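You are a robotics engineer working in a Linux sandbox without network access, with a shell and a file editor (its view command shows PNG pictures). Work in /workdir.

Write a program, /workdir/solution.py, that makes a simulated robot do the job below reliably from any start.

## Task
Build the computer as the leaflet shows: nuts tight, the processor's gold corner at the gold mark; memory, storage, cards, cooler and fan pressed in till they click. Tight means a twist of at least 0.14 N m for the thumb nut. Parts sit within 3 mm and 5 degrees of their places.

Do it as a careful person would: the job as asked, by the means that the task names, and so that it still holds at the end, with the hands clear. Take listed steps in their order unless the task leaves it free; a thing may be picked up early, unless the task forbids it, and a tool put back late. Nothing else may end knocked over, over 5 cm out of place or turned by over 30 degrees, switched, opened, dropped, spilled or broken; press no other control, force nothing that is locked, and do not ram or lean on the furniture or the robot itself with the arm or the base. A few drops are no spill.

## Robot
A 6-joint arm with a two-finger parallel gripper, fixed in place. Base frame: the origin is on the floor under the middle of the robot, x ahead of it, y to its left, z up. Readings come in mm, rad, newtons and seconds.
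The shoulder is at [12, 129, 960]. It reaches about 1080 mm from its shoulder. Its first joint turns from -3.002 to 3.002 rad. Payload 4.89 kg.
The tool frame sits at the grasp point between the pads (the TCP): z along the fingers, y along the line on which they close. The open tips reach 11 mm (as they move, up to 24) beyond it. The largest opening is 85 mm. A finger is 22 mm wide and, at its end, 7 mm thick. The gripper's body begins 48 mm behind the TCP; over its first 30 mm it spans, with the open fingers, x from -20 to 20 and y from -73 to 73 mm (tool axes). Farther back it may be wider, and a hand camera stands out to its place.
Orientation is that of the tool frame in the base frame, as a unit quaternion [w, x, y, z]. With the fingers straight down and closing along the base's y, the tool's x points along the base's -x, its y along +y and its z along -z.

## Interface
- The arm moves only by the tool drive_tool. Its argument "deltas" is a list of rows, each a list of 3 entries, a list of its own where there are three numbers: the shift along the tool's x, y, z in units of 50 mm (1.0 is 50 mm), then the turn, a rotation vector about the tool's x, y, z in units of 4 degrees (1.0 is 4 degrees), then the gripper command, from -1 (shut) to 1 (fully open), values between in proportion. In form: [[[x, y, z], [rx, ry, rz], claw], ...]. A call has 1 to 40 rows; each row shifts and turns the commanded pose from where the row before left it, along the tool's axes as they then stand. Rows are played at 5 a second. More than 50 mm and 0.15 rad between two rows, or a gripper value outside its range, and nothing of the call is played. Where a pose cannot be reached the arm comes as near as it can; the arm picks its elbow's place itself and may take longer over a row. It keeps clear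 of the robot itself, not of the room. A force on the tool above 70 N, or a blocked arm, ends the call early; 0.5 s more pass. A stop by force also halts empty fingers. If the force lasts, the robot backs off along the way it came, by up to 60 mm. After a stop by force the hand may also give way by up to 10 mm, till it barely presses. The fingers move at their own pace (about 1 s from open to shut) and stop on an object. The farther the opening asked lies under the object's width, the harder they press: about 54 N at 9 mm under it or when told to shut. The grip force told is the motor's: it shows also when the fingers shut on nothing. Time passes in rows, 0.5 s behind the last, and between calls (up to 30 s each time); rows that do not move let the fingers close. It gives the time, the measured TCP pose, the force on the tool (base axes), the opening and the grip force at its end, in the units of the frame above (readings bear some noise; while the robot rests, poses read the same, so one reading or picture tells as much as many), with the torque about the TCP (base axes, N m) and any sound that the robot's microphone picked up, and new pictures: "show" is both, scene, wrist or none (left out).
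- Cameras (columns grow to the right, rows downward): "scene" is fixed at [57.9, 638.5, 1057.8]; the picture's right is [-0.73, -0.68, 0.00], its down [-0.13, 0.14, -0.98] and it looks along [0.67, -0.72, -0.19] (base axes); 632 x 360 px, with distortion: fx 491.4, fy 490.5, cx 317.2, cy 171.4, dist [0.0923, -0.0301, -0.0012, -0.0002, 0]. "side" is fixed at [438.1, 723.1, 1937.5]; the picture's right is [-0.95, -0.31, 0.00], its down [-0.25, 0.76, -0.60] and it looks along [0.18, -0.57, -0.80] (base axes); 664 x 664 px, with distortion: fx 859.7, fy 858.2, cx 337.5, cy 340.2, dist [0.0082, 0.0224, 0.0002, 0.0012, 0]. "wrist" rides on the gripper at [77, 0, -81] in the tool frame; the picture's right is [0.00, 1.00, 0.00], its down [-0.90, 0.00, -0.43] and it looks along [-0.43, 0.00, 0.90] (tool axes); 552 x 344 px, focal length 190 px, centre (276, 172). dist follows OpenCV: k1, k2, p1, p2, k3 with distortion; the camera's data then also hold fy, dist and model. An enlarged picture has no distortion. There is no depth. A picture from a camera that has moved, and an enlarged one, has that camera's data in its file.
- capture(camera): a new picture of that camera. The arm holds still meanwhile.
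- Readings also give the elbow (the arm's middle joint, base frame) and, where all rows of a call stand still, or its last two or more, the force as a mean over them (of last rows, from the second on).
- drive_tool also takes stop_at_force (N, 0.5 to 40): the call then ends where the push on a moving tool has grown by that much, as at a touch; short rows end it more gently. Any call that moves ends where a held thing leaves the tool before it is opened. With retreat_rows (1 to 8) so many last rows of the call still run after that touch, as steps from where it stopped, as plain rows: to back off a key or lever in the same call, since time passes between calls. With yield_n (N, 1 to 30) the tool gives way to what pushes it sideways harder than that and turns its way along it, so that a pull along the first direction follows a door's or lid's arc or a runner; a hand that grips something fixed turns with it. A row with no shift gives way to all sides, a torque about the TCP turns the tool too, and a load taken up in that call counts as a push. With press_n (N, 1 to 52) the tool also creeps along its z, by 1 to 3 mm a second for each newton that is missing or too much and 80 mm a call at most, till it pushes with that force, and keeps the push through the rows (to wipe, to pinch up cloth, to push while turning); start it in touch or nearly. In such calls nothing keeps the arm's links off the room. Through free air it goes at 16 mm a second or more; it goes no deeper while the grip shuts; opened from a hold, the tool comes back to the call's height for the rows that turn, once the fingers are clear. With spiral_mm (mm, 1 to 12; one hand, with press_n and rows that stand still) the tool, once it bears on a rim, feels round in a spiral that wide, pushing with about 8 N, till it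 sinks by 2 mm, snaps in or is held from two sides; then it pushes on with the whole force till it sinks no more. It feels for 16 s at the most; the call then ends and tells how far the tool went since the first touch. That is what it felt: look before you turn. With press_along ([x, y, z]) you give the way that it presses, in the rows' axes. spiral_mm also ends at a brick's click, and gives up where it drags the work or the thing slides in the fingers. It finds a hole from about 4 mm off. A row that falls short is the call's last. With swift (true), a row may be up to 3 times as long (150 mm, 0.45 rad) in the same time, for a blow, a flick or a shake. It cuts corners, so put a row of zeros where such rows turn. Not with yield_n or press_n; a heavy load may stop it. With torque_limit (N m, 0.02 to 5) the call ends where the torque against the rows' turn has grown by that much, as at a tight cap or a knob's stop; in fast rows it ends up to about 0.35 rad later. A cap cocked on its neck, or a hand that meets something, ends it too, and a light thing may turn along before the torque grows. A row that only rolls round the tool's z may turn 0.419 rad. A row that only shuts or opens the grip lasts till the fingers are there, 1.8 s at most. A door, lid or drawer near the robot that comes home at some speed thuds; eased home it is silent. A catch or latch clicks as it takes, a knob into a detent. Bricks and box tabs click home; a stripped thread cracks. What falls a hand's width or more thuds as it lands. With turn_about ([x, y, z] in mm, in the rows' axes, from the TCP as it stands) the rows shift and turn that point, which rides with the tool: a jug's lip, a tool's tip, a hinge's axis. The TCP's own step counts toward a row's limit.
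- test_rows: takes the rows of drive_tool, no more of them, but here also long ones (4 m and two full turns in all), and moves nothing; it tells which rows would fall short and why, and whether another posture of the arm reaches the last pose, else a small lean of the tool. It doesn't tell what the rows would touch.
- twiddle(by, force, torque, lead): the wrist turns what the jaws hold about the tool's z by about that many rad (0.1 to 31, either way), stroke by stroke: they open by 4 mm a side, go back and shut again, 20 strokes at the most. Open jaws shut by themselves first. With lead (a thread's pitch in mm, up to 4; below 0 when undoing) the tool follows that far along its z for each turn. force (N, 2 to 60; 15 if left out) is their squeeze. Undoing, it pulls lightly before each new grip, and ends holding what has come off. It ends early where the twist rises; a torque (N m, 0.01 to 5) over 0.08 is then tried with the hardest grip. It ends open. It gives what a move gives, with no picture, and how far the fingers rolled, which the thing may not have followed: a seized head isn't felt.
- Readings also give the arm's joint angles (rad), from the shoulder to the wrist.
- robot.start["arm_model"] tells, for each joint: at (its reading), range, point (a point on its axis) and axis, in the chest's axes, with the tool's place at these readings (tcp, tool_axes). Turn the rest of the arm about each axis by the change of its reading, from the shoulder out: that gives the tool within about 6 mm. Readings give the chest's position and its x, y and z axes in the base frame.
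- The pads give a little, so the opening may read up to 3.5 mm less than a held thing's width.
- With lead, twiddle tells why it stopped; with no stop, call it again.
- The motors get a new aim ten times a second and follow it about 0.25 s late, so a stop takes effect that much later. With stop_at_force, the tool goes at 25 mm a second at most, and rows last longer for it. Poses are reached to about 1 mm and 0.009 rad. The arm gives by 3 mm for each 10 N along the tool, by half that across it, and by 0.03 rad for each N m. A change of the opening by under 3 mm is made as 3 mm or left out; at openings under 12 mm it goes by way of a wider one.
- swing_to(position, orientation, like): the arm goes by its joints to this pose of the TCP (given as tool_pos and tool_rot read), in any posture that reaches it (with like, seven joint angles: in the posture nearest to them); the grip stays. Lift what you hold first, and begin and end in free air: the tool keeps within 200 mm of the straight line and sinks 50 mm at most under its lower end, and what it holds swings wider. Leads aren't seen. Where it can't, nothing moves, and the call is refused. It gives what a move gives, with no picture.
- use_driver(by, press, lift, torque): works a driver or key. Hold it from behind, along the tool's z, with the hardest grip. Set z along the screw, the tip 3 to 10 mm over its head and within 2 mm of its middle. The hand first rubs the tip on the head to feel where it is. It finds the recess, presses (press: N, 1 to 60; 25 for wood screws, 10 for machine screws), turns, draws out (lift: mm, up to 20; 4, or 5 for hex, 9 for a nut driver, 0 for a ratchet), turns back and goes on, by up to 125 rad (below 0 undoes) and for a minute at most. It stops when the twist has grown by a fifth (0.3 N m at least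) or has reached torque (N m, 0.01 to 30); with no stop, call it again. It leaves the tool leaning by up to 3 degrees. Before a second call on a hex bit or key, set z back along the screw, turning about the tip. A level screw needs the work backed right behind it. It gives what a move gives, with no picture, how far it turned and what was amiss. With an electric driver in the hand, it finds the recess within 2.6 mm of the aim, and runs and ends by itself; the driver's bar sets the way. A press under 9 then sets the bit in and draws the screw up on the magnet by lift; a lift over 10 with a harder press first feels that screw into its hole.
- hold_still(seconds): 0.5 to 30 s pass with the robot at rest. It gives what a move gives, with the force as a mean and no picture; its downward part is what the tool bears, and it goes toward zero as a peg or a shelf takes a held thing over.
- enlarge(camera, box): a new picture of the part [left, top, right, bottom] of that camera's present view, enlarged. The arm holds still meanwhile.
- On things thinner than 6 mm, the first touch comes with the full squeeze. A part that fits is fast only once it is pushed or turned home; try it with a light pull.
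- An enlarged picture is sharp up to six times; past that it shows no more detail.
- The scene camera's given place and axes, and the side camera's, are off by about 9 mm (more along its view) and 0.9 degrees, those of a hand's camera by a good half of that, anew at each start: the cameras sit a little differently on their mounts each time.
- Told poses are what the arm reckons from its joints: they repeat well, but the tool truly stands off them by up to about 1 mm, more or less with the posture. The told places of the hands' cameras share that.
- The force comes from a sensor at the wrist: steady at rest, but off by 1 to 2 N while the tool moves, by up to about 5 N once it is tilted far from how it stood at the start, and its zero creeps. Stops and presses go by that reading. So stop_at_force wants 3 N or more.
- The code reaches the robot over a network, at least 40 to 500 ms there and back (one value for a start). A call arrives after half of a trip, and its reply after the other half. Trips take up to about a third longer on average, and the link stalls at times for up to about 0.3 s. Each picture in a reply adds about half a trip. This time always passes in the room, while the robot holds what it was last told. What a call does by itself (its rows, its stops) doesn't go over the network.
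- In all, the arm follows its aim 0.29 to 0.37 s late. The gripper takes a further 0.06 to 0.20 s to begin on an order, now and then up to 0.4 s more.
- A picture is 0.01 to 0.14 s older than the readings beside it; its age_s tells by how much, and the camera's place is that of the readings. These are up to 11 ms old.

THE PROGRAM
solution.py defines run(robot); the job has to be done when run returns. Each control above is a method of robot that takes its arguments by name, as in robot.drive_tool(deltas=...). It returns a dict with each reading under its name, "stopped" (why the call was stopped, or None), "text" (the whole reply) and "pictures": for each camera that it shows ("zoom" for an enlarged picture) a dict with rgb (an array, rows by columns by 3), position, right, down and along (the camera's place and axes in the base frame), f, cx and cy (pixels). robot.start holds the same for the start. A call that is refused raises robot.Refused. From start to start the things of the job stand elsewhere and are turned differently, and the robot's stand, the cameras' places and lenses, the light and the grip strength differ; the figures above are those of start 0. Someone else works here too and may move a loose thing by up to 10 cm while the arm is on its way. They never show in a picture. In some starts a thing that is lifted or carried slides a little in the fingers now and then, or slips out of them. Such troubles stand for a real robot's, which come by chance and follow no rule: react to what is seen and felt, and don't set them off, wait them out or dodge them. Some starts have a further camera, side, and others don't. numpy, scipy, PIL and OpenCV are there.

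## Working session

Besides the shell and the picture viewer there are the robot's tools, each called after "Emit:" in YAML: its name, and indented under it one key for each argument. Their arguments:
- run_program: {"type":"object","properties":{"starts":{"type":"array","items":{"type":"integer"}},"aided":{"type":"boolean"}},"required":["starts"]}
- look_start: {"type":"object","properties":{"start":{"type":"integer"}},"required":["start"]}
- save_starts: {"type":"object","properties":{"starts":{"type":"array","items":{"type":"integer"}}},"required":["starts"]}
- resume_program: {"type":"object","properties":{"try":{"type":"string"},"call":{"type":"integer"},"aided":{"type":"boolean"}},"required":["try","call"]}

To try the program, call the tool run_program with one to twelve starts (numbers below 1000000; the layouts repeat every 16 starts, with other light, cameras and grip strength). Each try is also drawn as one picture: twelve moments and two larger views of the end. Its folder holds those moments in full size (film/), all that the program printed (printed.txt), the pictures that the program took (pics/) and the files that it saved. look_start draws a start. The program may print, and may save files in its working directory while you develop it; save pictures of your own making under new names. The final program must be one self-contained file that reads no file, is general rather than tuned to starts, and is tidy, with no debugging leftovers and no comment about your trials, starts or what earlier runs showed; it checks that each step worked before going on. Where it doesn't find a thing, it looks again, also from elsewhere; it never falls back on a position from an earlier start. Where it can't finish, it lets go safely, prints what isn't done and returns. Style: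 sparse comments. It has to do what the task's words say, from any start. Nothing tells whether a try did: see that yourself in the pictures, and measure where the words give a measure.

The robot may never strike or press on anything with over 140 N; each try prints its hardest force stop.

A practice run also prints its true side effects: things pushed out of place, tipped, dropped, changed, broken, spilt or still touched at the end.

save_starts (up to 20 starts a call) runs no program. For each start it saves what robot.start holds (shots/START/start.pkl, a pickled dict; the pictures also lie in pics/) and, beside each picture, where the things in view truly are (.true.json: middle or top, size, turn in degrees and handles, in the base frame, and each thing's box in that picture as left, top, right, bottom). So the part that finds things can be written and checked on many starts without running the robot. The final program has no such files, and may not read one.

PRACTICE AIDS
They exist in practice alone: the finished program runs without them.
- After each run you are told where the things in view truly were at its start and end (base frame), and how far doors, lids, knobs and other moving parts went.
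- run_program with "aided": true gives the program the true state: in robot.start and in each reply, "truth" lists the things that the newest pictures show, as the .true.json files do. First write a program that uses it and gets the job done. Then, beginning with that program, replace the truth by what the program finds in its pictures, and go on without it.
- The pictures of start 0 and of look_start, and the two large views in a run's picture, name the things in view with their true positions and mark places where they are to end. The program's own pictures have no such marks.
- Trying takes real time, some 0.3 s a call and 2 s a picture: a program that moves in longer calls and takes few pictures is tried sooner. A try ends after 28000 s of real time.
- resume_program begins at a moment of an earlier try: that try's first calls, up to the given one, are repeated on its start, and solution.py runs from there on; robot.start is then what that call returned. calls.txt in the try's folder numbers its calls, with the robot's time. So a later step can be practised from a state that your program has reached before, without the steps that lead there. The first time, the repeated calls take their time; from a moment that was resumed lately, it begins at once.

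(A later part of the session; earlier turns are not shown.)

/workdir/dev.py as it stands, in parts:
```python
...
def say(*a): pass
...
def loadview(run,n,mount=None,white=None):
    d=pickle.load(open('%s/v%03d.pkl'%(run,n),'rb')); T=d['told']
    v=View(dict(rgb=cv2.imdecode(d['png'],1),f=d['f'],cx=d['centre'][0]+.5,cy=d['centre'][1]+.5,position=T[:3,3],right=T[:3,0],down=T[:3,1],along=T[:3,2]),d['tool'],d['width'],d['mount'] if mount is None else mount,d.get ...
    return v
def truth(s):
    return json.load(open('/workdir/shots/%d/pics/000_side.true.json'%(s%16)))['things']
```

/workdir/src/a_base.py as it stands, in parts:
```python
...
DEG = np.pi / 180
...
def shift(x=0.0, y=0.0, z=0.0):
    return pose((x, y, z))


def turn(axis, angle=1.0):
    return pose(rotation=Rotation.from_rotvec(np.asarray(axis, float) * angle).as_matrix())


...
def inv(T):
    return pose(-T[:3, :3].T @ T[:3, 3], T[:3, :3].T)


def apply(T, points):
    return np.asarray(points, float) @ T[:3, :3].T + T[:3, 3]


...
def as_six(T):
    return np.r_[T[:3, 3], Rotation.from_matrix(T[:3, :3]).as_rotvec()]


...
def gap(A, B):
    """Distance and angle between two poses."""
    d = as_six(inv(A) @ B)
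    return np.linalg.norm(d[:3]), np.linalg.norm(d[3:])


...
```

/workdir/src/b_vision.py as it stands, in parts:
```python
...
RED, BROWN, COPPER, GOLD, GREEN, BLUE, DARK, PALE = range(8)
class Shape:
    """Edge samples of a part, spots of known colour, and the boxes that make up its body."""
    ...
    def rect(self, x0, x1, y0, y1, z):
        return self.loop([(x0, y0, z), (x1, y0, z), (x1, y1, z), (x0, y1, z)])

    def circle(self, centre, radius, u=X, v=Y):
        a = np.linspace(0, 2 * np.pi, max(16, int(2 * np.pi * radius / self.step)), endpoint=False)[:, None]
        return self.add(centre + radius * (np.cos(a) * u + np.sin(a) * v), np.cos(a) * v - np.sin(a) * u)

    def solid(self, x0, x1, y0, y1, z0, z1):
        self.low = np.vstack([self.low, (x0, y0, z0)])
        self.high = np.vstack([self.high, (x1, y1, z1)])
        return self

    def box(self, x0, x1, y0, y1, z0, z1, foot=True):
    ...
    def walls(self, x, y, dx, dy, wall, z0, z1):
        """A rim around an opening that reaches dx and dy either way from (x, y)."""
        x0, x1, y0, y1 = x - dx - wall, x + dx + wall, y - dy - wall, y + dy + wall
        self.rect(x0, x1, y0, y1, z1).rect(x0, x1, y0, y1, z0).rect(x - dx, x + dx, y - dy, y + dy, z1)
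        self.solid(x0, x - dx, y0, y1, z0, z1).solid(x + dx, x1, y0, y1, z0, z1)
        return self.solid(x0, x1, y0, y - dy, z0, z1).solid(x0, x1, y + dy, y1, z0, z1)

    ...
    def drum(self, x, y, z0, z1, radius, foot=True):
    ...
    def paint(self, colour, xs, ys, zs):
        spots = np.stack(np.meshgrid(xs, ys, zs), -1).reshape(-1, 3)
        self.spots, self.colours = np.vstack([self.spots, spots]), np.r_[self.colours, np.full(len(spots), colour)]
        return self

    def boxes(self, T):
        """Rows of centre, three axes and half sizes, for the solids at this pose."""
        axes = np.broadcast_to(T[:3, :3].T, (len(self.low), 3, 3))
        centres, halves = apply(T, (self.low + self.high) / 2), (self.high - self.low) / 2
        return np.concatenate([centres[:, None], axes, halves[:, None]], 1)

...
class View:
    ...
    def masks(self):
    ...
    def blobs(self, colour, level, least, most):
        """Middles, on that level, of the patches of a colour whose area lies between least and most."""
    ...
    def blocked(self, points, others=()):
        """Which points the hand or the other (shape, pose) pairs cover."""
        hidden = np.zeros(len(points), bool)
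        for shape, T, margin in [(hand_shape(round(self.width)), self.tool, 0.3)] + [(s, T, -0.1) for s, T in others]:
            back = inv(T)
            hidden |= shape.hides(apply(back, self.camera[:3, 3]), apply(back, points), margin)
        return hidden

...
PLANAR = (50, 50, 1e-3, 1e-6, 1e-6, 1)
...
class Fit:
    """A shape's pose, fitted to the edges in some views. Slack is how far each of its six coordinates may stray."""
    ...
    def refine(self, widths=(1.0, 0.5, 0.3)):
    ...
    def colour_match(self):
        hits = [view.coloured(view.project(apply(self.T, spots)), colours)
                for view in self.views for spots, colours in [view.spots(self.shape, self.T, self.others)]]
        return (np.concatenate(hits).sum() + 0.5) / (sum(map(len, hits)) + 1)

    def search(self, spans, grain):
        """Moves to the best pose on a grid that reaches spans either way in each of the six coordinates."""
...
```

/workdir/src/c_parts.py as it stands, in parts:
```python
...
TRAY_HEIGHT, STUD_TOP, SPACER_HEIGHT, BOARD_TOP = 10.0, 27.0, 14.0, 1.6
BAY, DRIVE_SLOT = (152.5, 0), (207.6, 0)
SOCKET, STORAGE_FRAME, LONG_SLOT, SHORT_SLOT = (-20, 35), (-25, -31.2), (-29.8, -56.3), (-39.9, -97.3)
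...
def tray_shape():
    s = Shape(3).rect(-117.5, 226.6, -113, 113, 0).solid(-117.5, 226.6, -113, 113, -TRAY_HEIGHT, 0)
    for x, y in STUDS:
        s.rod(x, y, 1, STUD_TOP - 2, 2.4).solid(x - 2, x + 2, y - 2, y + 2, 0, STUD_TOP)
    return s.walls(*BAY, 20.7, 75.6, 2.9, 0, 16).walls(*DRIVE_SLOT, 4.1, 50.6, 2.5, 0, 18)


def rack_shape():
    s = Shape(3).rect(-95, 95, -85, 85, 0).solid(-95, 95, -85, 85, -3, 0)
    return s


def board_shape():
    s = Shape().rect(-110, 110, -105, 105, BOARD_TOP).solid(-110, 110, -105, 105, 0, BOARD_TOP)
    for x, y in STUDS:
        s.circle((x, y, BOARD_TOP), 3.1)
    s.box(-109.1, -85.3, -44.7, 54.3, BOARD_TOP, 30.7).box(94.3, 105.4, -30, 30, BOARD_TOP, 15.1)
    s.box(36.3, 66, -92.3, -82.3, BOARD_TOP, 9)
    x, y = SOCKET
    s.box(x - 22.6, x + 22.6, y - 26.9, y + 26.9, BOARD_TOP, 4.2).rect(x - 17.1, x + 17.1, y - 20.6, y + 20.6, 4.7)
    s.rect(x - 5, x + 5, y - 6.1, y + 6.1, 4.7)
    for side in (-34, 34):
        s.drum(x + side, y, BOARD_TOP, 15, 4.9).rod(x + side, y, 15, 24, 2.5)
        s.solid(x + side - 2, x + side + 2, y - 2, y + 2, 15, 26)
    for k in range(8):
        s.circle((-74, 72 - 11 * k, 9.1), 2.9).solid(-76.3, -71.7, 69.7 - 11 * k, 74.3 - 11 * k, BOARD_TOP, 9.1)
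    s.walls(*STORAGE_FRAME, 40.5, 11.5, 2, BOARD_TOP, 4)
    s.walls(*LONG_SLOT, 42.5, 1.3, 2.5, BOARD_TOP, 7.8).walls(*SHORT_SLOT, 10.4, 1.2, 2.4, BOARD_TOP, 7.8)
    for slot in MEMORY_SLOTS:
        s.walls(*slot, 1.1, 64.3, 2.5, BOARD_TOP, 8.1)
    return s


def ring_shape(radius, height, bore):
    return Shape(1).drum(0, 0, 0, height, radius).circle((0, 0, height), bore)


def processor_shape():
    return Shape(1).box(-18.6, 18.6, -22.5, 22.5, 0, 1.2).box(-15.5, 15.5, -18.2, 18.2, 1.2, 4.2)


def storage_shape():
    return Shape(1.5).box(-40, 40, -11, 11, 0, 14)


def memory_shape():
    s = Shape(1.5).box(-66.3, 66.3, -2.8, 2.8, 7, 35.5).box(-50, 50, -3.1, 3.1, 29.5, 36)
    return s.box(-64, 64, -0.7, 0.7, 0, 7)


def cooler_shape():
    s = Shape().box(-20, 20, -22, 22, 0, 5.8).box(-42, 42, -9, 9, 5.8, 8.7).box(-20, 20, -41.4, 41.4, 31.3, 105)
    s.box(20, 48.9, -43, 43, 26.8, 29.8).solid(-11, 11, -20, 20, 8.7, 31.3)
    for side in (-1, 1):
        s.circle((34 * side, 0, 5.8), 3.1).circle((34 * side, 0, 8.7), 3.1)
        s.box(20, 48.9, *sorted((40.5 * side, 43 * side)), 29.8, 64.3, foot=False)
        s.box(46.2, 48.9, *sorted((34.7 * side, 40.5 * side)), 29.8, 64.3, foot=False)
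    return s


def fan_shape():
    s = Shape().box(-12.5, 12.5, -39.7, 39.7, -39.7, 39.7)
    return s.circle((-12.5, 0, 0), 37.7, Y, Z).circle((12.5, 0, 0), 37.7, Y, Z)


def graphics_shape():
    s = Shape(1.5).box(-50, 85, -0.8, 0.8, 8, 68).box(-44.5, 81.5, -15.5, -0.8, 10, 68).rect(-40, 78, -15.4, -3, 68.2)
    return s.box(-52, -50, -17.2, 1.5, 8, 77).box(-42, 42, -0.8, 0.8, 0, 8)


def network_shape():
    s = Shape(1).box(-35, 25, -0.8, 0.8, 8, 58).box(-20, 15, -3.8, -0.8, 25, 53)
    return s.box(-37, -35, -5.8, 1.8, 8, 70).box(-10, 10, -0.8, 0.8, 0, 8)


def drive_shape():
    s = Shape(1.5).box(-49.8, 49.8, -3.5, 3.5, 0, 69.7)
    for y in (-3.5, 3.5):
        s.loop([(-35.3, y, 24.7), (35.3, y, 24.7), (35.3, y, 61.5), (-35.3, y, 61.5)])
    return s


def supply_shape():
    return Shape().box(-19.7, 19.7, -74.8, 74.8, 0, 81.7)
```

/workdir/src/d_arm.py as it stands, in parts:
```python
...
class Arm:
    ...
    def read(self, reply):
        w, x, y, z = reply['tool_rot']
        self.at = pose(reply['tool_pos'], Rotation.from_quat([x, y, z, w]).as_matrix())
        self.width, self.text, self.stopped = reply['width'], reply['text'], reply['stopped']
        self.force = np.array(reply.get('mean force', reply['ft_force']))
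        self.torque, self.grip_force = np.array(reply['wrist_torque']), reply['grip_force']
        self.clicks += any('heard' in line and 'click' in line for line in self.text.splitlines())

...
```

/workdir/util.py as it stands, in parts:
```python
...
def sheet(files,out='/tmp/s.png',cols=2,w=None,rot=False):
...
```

```bash
cd /workdir; python3 - <<'E'
s=open('src/b_vision.py').read()
s=s.replace('''    def boxes(self''','''    def include(self, other, offset):
        for name in ('points', 'low', 'high', 'spots'):
            setattr(self, name, np.vstack([getattr(self, name), getattr(other, name) + offset]))
        for name in ('tangents', 'bulge', 'colours'):
            setattr(self, name, np.concatenate([getattr(self, name), getattr(other, name)]))
        return self

    def corners(self, T):
        mix = np.array(list(np.ndindex(2, 2, 2)))[:, None]
        return apply(T, (self.low * mix + self.high * (1 - mix)).reshape(-1, 3))

    def boxes(self''')
open('src/b_vision.py','w').write(s)
s=open('src/c_parts.py').read()
s=s.replace('''    return s.walls(*BAY''','''    s.paint(PALE, (-80, 0, 80), (-90, 0, 90), 0).paint(DARK, (202.3, 213), (-40, -15, 15, 40), 18)
    return s.walls(*BAY''')
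s=s.replace('''    s = Shape(3).rect(-95, 95, -85, 85, 0).solid(-95, 95, -85, 85, -3, 0)
    return s
''','''    s = Shape(3).rect(-95, 95, -85, 85, 0).solid(-95, 95, -85, 85, -3, 0)
    return s.paint(BLUE, (-85, -40, 0, 40, 85), (-80, -48, -5, 40), 0)


def leaflet_shape():
    s = Shape(6).rect(-210, 210, 0, 310, 0).solid(-215, 215, -2, 325, -6, 0)
    return s.paint(PALE, (-206, 206), (20, 60, 120), 0).paint(PALE, np.linspace(-200, 200, 7), 4, 0)
''')
s=s.replace('''        s.walls(*slot, 1.1, 64.3, 2.5, BOARD_TOP, 8.1)
    return s''','''        s.walls(*slot, 1.1, 64.3, 2.5, BOARD_TOP, 8.1)
    s.paint(GOLD, (x - 11, x + 11), (y - 14, y + 14), 4.7).paint(PALE, 100, (-20, 0, 20), 15.1)
    return s.paint(GREEN, (-70, 30, 90), (-75, -48, 100), BOARD_TOP)''')
s=s.replace('''def ring_shape(radius, height, bore):
    return Shape(1).drum(0, 0, 0, height, radius).circle((0, 0, height), bore)''','''def ring_shape(radius, height, bore, colour):
    s = Shape(1).drum(0, 0, 0, height, radius).circle((0, 0, height), bore)
    top, side = 0.35 * (radius + bore), 0.71 * radius
    return s.paint(colour, (-top, top), (-top, top), height).paint(colour, (-side, side), (-side, side), (5, 10))''')
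s=s.replace('''    return Shape(1).box(-18.6, 18.6, -22.5, 22.5, 0, 1.2).box(-15.5, 15.5, -18.2, 18.2, 1.2, 4.2)''','''    s = Shape(1).box(-18.6, 18.6, -22.5, 22.5, 0, 1.2).box(-15.5, 15.5, -18.2, 18.2, 1.2, 4.2)
    return s.paint(GREEN, (-12, 0, 12), (-20.6, 20.6), 1.2).paint(GOLD, (-13.5, -12), (-16, -14.5), 4.2)''')
s=s.replace('''    return Shape(1.5).box(-40, 40, -11, 11, 0, 14)''','''    return Shape(1.5).box(-40, 40, -11, 11, 0, 14).paint(COPPER, (-35, -12, 12, 35), (-7, 0, 7), 14)''')
s=s.replace('''    return s.box(-64, 64, -0.7, 0.7, 0, 7)''','''    s.paint(PALE, (-40, -20, 20, 40), 0, 36).paint(BLUE, (-58, 58), 0, 35.5).paint(BLUE, (-40, 40), (-2.8, 2.8), 20)
    return s.box(-64, 64, -0.7, 0.7, 0, 7)''')
s=s.replace('''29.8, 64.3, foot=False)
    return s
''','''29.8, 64.3, foot=False)
    s.paint(COPPER, (-12, 12), (-22, 22), 3).paint(COPPER, (-12, 12), (-14, 14), 0)
    return s.paint(DARK, (27, 42), (-43, 43), (36, 58)).paint(DARK, 35, (-25, 0, 25), (26.8, 29.8))
''')
s=s.replace('''    return s.circle((-12.5''','''    s.paint(BROWN, (-12.5, 12.5), (-14, 0, 14), (-14, 0, 14)).paint(PALE, (-12.5, 12.5), (-35, 35), (-35, 35))
    s.paint(PALE, 0, (-25, 25), (-39.7, 39.7)).paint(PALE, 0, (-39.7, 39.7), (-25, 25))
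    return s.circle((-12.5''')
s=s.replace('''    return s.box(-52, -50''','''    s.paint(COPPER, (-30, 0, 30, 70), -9, 68.2).paint(DARK, (-40, 18, 77), -15.5, (16, 58))
    return s.box(-52, -50''')
s=s.replace('''    return s.box(-37, -35''','''    s.paint(RED, (-28, 20), (-0.8, 0.8), (20, 35, 50))
    return s.box(-37, -35''')
s=s.replace('''(-35.3, y, 61.5)])
    return s''','''(-35.3, y, 61.5)])
    return s.paint(GOLD, (-25, 0, 25), (-3.5, 3.5), 57).paint(DARK, (-43, 43), (-3.5, 3.5), (30, 60))''')
s=s.replace('''    return Shape().box(-19.7, 19.7, -74.8, 74.8, 0, 81.7)
''','''    s = Shape().box(-19.7, 19.7, -74.8, 74.8, 0, 81.7).paint(DARK, (-12, 12), (-65, -22, 22, 65), 81.7)
    return s.paint(DARK, (-19.7, 19.7), (-65, 65), (15, 70)).paint(DARK, 0, (-74.8, 74.8), (15, 70))


class Part:
    """A thing on the bench. Each rest is a way it may lie: its turn, the point whose colour (cue) gives it away,
    and how far that point may be from the patch of colour. Fold is its symmetry about the vertical, 0 if round."""

    def __init__(self, name, shape, cue, area, rests, fold):
        self.name, self.shape, self.cue, self.area, self.rests, self.fold = name, shape, cue, area, rests, fold
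        self.T, self.fixed = None, False


UPRIGHT = np.eye(4)
COOLER_SIDES = [turn(Y, -0.045) @ turn(X, side * 90 * DEG) for side in (-1, 1)]
RACK_PLACES = {'first memory stick': (0, -68, 0), 'second memory stick': (0, -28, 0), 'network card': (-65, 18, 0),
               'graphics card': (-15, 73, 0), 'drive': (40, 18, 0)}


def make_parts():
    parts = [
        Part('tray', tray_shape(), DARK, (1100, 6000), [(UPRIGHT, (*DRIVE_SLOT, 10), 12)], 1),
        Part('rack', rack_shape(), BLUE, (15000, 60000), [(UPRIGHT, (0, 0, 0), 40)], 1),
        Part('mainboard', board_shape(), GOLD, (700, 3000), [(UPRIGHT, (*SOCKET, 4.7), 6)], 1),
        Part('processor', processor_shape(), GREEN, (900, 3000), [(UPRIGHT, (0, 0, 1), 8)], 1),
        Part('storage module', storage_shape(), COPPER, (900, 5000), [(UPRIGHT, (0, 0, 9), 14)], 2),
        Part('fan', fan_shape(), BROWN, (400, 8000),
             [(turn(Y, 90 * DEG), (-10, 0, 0), 16), (UPRIGHT, (0, 0, 0), 24)], 2),
        Part('cooler', cooler_shape(), COPPER, (15, 4000),
             [(side, (0, 0, 10), 22) for side in COOLER_SIDES]
             + [(UPRIGHT, (0, 0, 105), 34), (UPRIGHT, (0, 0, 8), 22)], 1),
        Part('power supply', supply_shape(), DARK, (5000, 45000), [(UPRIGHT, (0, 0, 50), 50)], 2),
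        Part('first memory stick', memory_shape(), BLUE, (2000, 8000), [], 2),
        Part('second memory stick', memory_shape(), BLUE, (2000, 8000), [], 2),
        Part('network card', network_shape(), RED, (1500, 5000), [], 1),
        Part('graphics card', graphics_shape(), COPPER, (500, 5000), [], 1),
        Part('drive', drive_shape(), GOLD, (300, 2000), [], 2)]
    for k in range(1, 5):
        parts += [Part(f'nut {k}', ring_shape(10.2, 15, 2.6, RED), RED, (120, 1100), [(UPRIGHT, (0, 0, 9), 8)], 0),
                  Part(f'spacer {k}', ring_shape(6.4, SPACER_HEIGHT, 3, GOLD), GOLD, (40, 600),
                       [(UPRIGHT, (0, 0, 8), 6)], 0)]
    return {part.name: part for part in parts}
''')
open('src/c_parts.py','w').write(s)
E
cat > src/e_bench.py <<'E'
# ---------------------------------------------------------------- what stands where

DESK_GUESS = 740.0
ROOM = (Shape().solid(-1500, 540, -265, 600, -100, -TRAY_HEIGHT).solid(535, 640, -900, 600, -100, 1500)
        .solid(-900, -470, 5, 95, -TRAY_HEIGHT, 35))
LEAFLET_LEAN = turn(X, 62 * DEG)


class Bench:
    """The parts with their poses, as far as they are known, and the search for them in pictures."""

    def __init__(self):
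        self.parts = make_parts()
        self.tray, self.rack, self.board = (self.parts[name] for name in ('tray', 'rack', 'mainboard'))
        self.scenery = []

    @property
    def desk(self):
        return DESK_GUESS if self.tray.T is None else self.tray.T[2, 3] - TRAY_HEIGHT

    def others(self, *without):
        return self.scenery + [(p.shape, p.T) for p in self.parts.values() if p.T is not None and p not in without]

    def obstacles(self, *without):
        room = [] if self.tray.T is None else [(ROOM, self.tray.T)]
        floor = Shape().solid(-2000, 2000, -2000, 2000, 0, self.desk - (0 if not room else 60))
        return np.concatenate([shape.boxes(T) for shape, T in self.others(*without) + room + [(floor, np.eye(4))]])

    def on_desk(self, point):
        if self.tray.T is None:
            return np.hypot(*point[:2]) < 1300
        x, y, _ = apply(inv(self.tray.T), point)
        return -620 < x < 540 and -300 < y < 330

    def guesses(self, part, views, level):
        """Rough poses and search frames, one for each rest and each unexplained patch of the part's colour."""
        others = self.others(part)
        for rest, anchor, span in part.rests:
            height = apply(rest, anchor)[2] - part.shape.corners(rest)[:, 2].min()
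            tried = []
            for view in views:
                for middle in view.blobs(part.cue, level + height, *part.area):
                    new = all(np.linalg.norm(middle - other) > span for other in tried)
                    if new and self.on_desk(middle) and not view.blocked(middle[None], others)[0]:
                        tried.append(middle)
                        frame = shift(*anchor) @ inv(rest)
                        yield shift(*middle), frame, span

    def find(self, part, views, level=None, shape=None, near=None):
        """The best fit of the part anywhere in these views, or None."""
        shape, others = shape or part.shape, self.others(part)
        sectors = 8 // part.fold if part.fold else 1
        rough = []
        for place, frame, span in self.guesses(part, views, self.desk if level is None else level):
            if near is not None and np.linalg.norm((place[:3, 3] - near[0])[:2]) > near[1]:
                continue
            spans, grain = (span, span, 0, 0, 0, np.pi / 8 if part.fold else 0), np.clip(span / 4, 1.5, 5)
            fits = [Fit(shape, place @ turn(Z, k * np.pi / 4) @ inv(frame), views, PLANAR, others, frame)
                    for k in range(sectors)]
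            rough += [(fit.search(spans, grain), grain) for fit in fits]
        best, least = None, 0.42
        for fit, grain in sorted(rough, key=lambda pair: -pair[0].score)[:8]:
            fit.search((grain, grain, 0, 0, 0, 0.08 if part.fold else 0), 1.5).refine((2, 1, 0.5))
            quality = fit.support * np.sqrt(fit.colour_match()) * min(1, fit.seen / (0.3 * len(shape.points)))
            say('    cand', part.name, fit.T[:3, 3].round(), round(fit.score, 2), round(fit.support, 2), round(fit.colour_match(), 2), fit.seen, round(quality, 2))  # dev
            if quality > least:
                best, least = fit, quality
        if best is not None: best.quality = least  # dev
        return best

    def find_leaflet(self, views):
        start = self.tray.T @ shift(60, 195, -TRAY_HEIGHT) @ LEAFLET_LEAN
        fit = Fit(leaflet_shape(), start, views, (50, 50, 1e-3, 0.05, 1e-6, 1), self.others(), inv(LEAFLET_LEAN))
        fit.search((90, 65, 0, 0, 0, 0.2), 6).refine((4, 2, 1))
        say('leaflet', as_six(inv(self.tray.T) @ fit.T @ inv(LEAFLET_LEAN)), fit.support, fit.colour_match())  # dev
        self.scenery = [(fit.shape, fit.T if fit.support > 0.5 else start @ fit.frame @ shift(y=-50) @ LEAFLET_LEAN)]

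    def find_rack(self, views):
        stocked = rack_shape()
        for name, place in RACK_PLACES.items():
            stocked.include(self.parts[name].shape, place)
        fit = self.find(self.rack, views, shape=stocked)
        if fit is not None:
            self.rack.T = fit.T
            for name, place in RACK_PLACES.items():
                self.parts[name].T = fit.T @ shift(*place)
        return fit


E
cat > /tmp/t1.py <<'E'
from dev import *
import dev
SS=[0,1,2,3,4,5,6,7,8,9,12,14]
for s in SS:
    run='runs/007_start%d'%s; mount,tr=pickle.load(open('cal/s%d.pkl'%s,'rb'))
    w=np.median(loadview(run,6).rgb.reshape(-1,3),0); w/=w.mean()
    t=time.time(); b=Bench(); V0=[loadview(run,n,np.eye(4),w) for n in(2,3,4)]
    f=b.find(b.tray,V0); out='%d tray %s %.1fs|'%(s,None if f is None else (gap(f.T,tr)[0].round(),round(f.quality,2)),time.time()-t)
    V=[loadview(run,n,mount,w) for n in(5,6,7,8)]; b.tray.T=tr
    b.find_leaflet([loadview(run,1,mount,w)]+V); L=as_six(inv(tr)@b.scenery[0][1]@inv(LEAFLET_LEAN)); out+=' leaf %d %d %.2f %.2f|'%(L[0],L[1],L[3],L[5])
    f=b.find_rack(V); out+=' rack %s'%(None if f is None else (as_six(inv(tr)@f.T)[[0,1,5]].round(1),round(f.quality,2)),)
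    T=truth(s)
    for name in ['mainboard','fan','cooler','power supply','processor','storage module']+['nut %d'%k for k in range(1,5)]+['spacer %d'%k for k in range(1,5)]:
        p=b.parts[name]; t=time.time(); f=b.find(p,V,level=b.desk+(12 if name=='processor' else 0))
        if f is None: out+=' %s MISSING'%name; continue
        p.T=f.T; c=p.shape.corners(np.eye(4)); c=apply(f.T,(c.min(0)+c.max(0))/2)
        e=[np.hypot(*(c-o['centre'])[:2]) for o in T if name.split()[0] in o['name']]
        out+=' %s %s q%.2f'%(name[:3],'%.0f'%min(e) if e else '-',f.quality)+(' %ds'%(time.time()-t) if time.time()-t>2 else '')
    print(out,flush=True)
    pickle.dump({n:p.T for n,p in b.parts.items()},open('cal/b%d.pkl'%s,'wb'))
E
python3 - < /tmp/t1.py
```

```text
0 tray (np.float64(8.0), np.float64(0.76)) 5.0s| leaf 49 219 0.05 -0.05| rack (array([359.5,  35.1,   0. ]), np.float64(0.67)) mai 2 q0.72 4s fan - q0.56 coo 1 q0.60 12s power supply MISSING processor MISSING sto 0 q0.79 nut 1 q0.70 nut 1 q0.68 nut 2 q0.68 nut 1 q0.66 spa 1 q0.87 spa 1 q0.84 spa 1 q0.86 spa 1 q0.86
1 tray (np.float64(5.0), np.float64(0.6)) 2.9s| leaf 131 147 -0.00 -0.00| rack (array([359.7,  35.2,   0. ]), np.float64(0.64)) mai 2 q0.72 4s fan - q0.57 coo 1 q0.76 19s power supply MISSING pro 408 q0.46 sto 1 q0.78 nut 1 q0.75 nut 1 q0.73 nut 1 q0.71 nut 1 q0.70 spa 1 q0.79 spa 1 q0.79 spa 1 q0.79 spa 1 q0.79
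2 tray (np.float64(424.0), np.float64(0.51)) 3.2s| leaf 139 193 -0.00 0.15| rack (array([359.8,  35.2,   0. ]), np.float64(0.76)) mai 1 q0.82 4s fan - q0.62 coo 52 q0.51 15s pow 946 q0.42 5s processor MISSING sto 3 q0.62 nut 1 q0.80 nut 1 q0.78 nut 1 q0.72 nut 1 q0.70 spa 1 q0.94 spa 1 q0.88 spa 0 q0.87 spa 1 q0.76
3 tray (np.float64(2.0), np.float64(0.79)) 7.4s| leaf 65 210 0.03 -0.12| rack (array([359.8,  35. ,   0. ]), np.float64(0.75)) mai 0 q0.75 3s fan - q0.68 coo 1 q0.82 24s power supply MISSING processor MISSING sto 1 q0.82 nut 1 q0.81 nut 1 q0.75 nut 1 q0.73 nut 1 q0.70 spa 1 q0.94 spa 1 q0.93 spa 1 q0.83 spacer 4 MISSING
4 tray (np.float64(7.0), np.float64(0.69)) 3.8s| leaf -7 218 0.06 0.07| rack (array([359.4,  34.9,   0. ]), np.float64(0.61)) mai 1 q0.70 4s fan - q0.54 coo 8 q0.44 11s power supply MISSING processor MISSING sto 1 q0.69 nut 1 q0.79 nut 1 q0.71 nut 1 q0.66 nut 2 q0.64 spa 1 q0.87 spa 1 q0.81 spa 1 q0.81 spa 1 q0.81
5 tray (np.float64(6.0), np.float64(0.72)) 4.7s| leaf 9 196 -0.01 -0.10| rack (array([359.5,  35. ,   0. ]), np.float64(0.64)) mai 1 q0.78 4s fan - q0.61 cooler MISSING power supply MISSING processor MISSING sto 1 q0.89 nut 1 q0.78 nut 2 q0.77 nut 1 q0.73 nut 2 q0.73 spa 1 q0.84 spa 1 q0.82 spa 2 q0.78 spa 1 q0.75
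6 tray None 3.7s| leaf 122 153 0.00 0.06| rack (array([359.7,  35.1,   0. ]), np.float64(0.71)) mai 1 q0.82 4s fan - q0.72 coo 1 q0.73 17s power supply MISSING processor MISSING sto 0 q0.83 nut 1 q0.76 nut 1 q0.71 nut 1 q0.71 nut 1 q0.68 spa 1 q0.88 spa 1 q0.80 spa 1 q0.79 spa 1 q0.76
7 tray (np.float64(9.0), np.float64(0.83)) 7.1s| leaf 82 216 0.01 0.04| rack (array([359.1,  34.8,   0. ]), np.float64(0.7)) mai 2 q0.79 4s fan - q0.60 coo 3 q0.65 10s power supply MISSING processor MISSING sto 2 q0.85 nut 2 q0.72 nut 2 q0.70 nut 2 q0.68 nut 2 q0.64 spa 2 q0.91 spa 2 q0.89 spa 2 q0.68 spa 3 q0.65
8 tray (np.float64(11.0), np.float64(0.73)) 6.3s| leaf 49 222 -0.01 -0.01| rack (array([360. ,  35.5,   0. ]), np.float64(0.7)) mai 0 q0.85 5s fan - q0.66 coo 2 q0.69 12s pow 899 q0.43 3s processor MISSING sto 4 q0.67 nut 1 q0.76 nut 1 q0.68 nut 1 q0.68 nut 1 q0.68 spa 1 q0.97 spa 1 q0.92 spa 1 q0.92 spa 1 q0.92
9 tray (np.float64(3.0), np.float64(0.88)) 6.0s| leaf 121 201 0.01 0.15| rack (array([359.8,  34.9,   0. ]), np.float64(0.79)) mai 2 q0.90 3s fan - q0.69 coo 2 q0.69 15s pow 938 q0.42 3s processor MISSING sto 1 q0.80 nut 2 q0.78 nut 2 q0.76 nut 2 q0.72 nut 1 q0.68 spa 2 q0.98 spa 1 q0.88 spa 1 q0.87 spa 1 q0.87
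12 tray None 5.6s| leaf -14 208 0.00 -0.12| rack (array([359.5,  34.9,   0. ]), np.float64(0.67)) mai 1 q0.75 3s fan - q0.63 coo 0 q0.76 16s power supply MISSING processor MISSING sto 1 q0.74 nut 0 q0.80 nut 1 q0.69 nut 0 q0.67 nut 0 q0.65 spa 1 q0.90 spa 1 q0.86 spa 1 q0.83 spa 1 q0.68
14 tray (np.float64(6.0), np.float64(0.72)) 5.0s| leaf 86 228 0.03 -0.02| rack (array([359.7,  34.9,   0. ]), np.float64(0.79)) mai 1 q0.84 3s fan - q0.62 coo 1 q0.73 16s power supply MISSING processor MISSING sto 1 q0.84 nut 1 q0.82 nut 1 q0.76 nut 1 q0.76 nut 1 q0.73 spa 1 q0.90 spa 1 q0.88 spa 1 q0.88 spa 1 q0.86
```

```bash
cd /workdir
cp /tmp/t1.py exp/t1.py; python3 - <<'E'
from dev import *
ims=[]
for s,ns in ((0,(5,6)),(1,(5,6)),(12,(5,6)),(6,(3,2)),(12,(2,1)),(2,(3,2))):
    run='runs/007_start%d'%s
    w=np.median(loadview(run,6).rgb.reshape(-1,3),0); w/=w.mean()
    for n in ns:
        v=loadview(run,n,None,w); val=cv2.GaussianBlur((v.rgb/w).max(2),(0,0),.7); r=val/np.percentile(val,65)
        out=v.rgb.copy(); 
        for t,c in((.72,(0,90,160)),(.55,(0,160,0)),(.42,(200,200,0)),(.3,(255,0,0))): out[(r<t)&v.masks[DARK]]=c
        ims.append(out)
sheet(ims,'/tmp/s.png',4,450,rot=True)
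E
```

```text
(no output)
```

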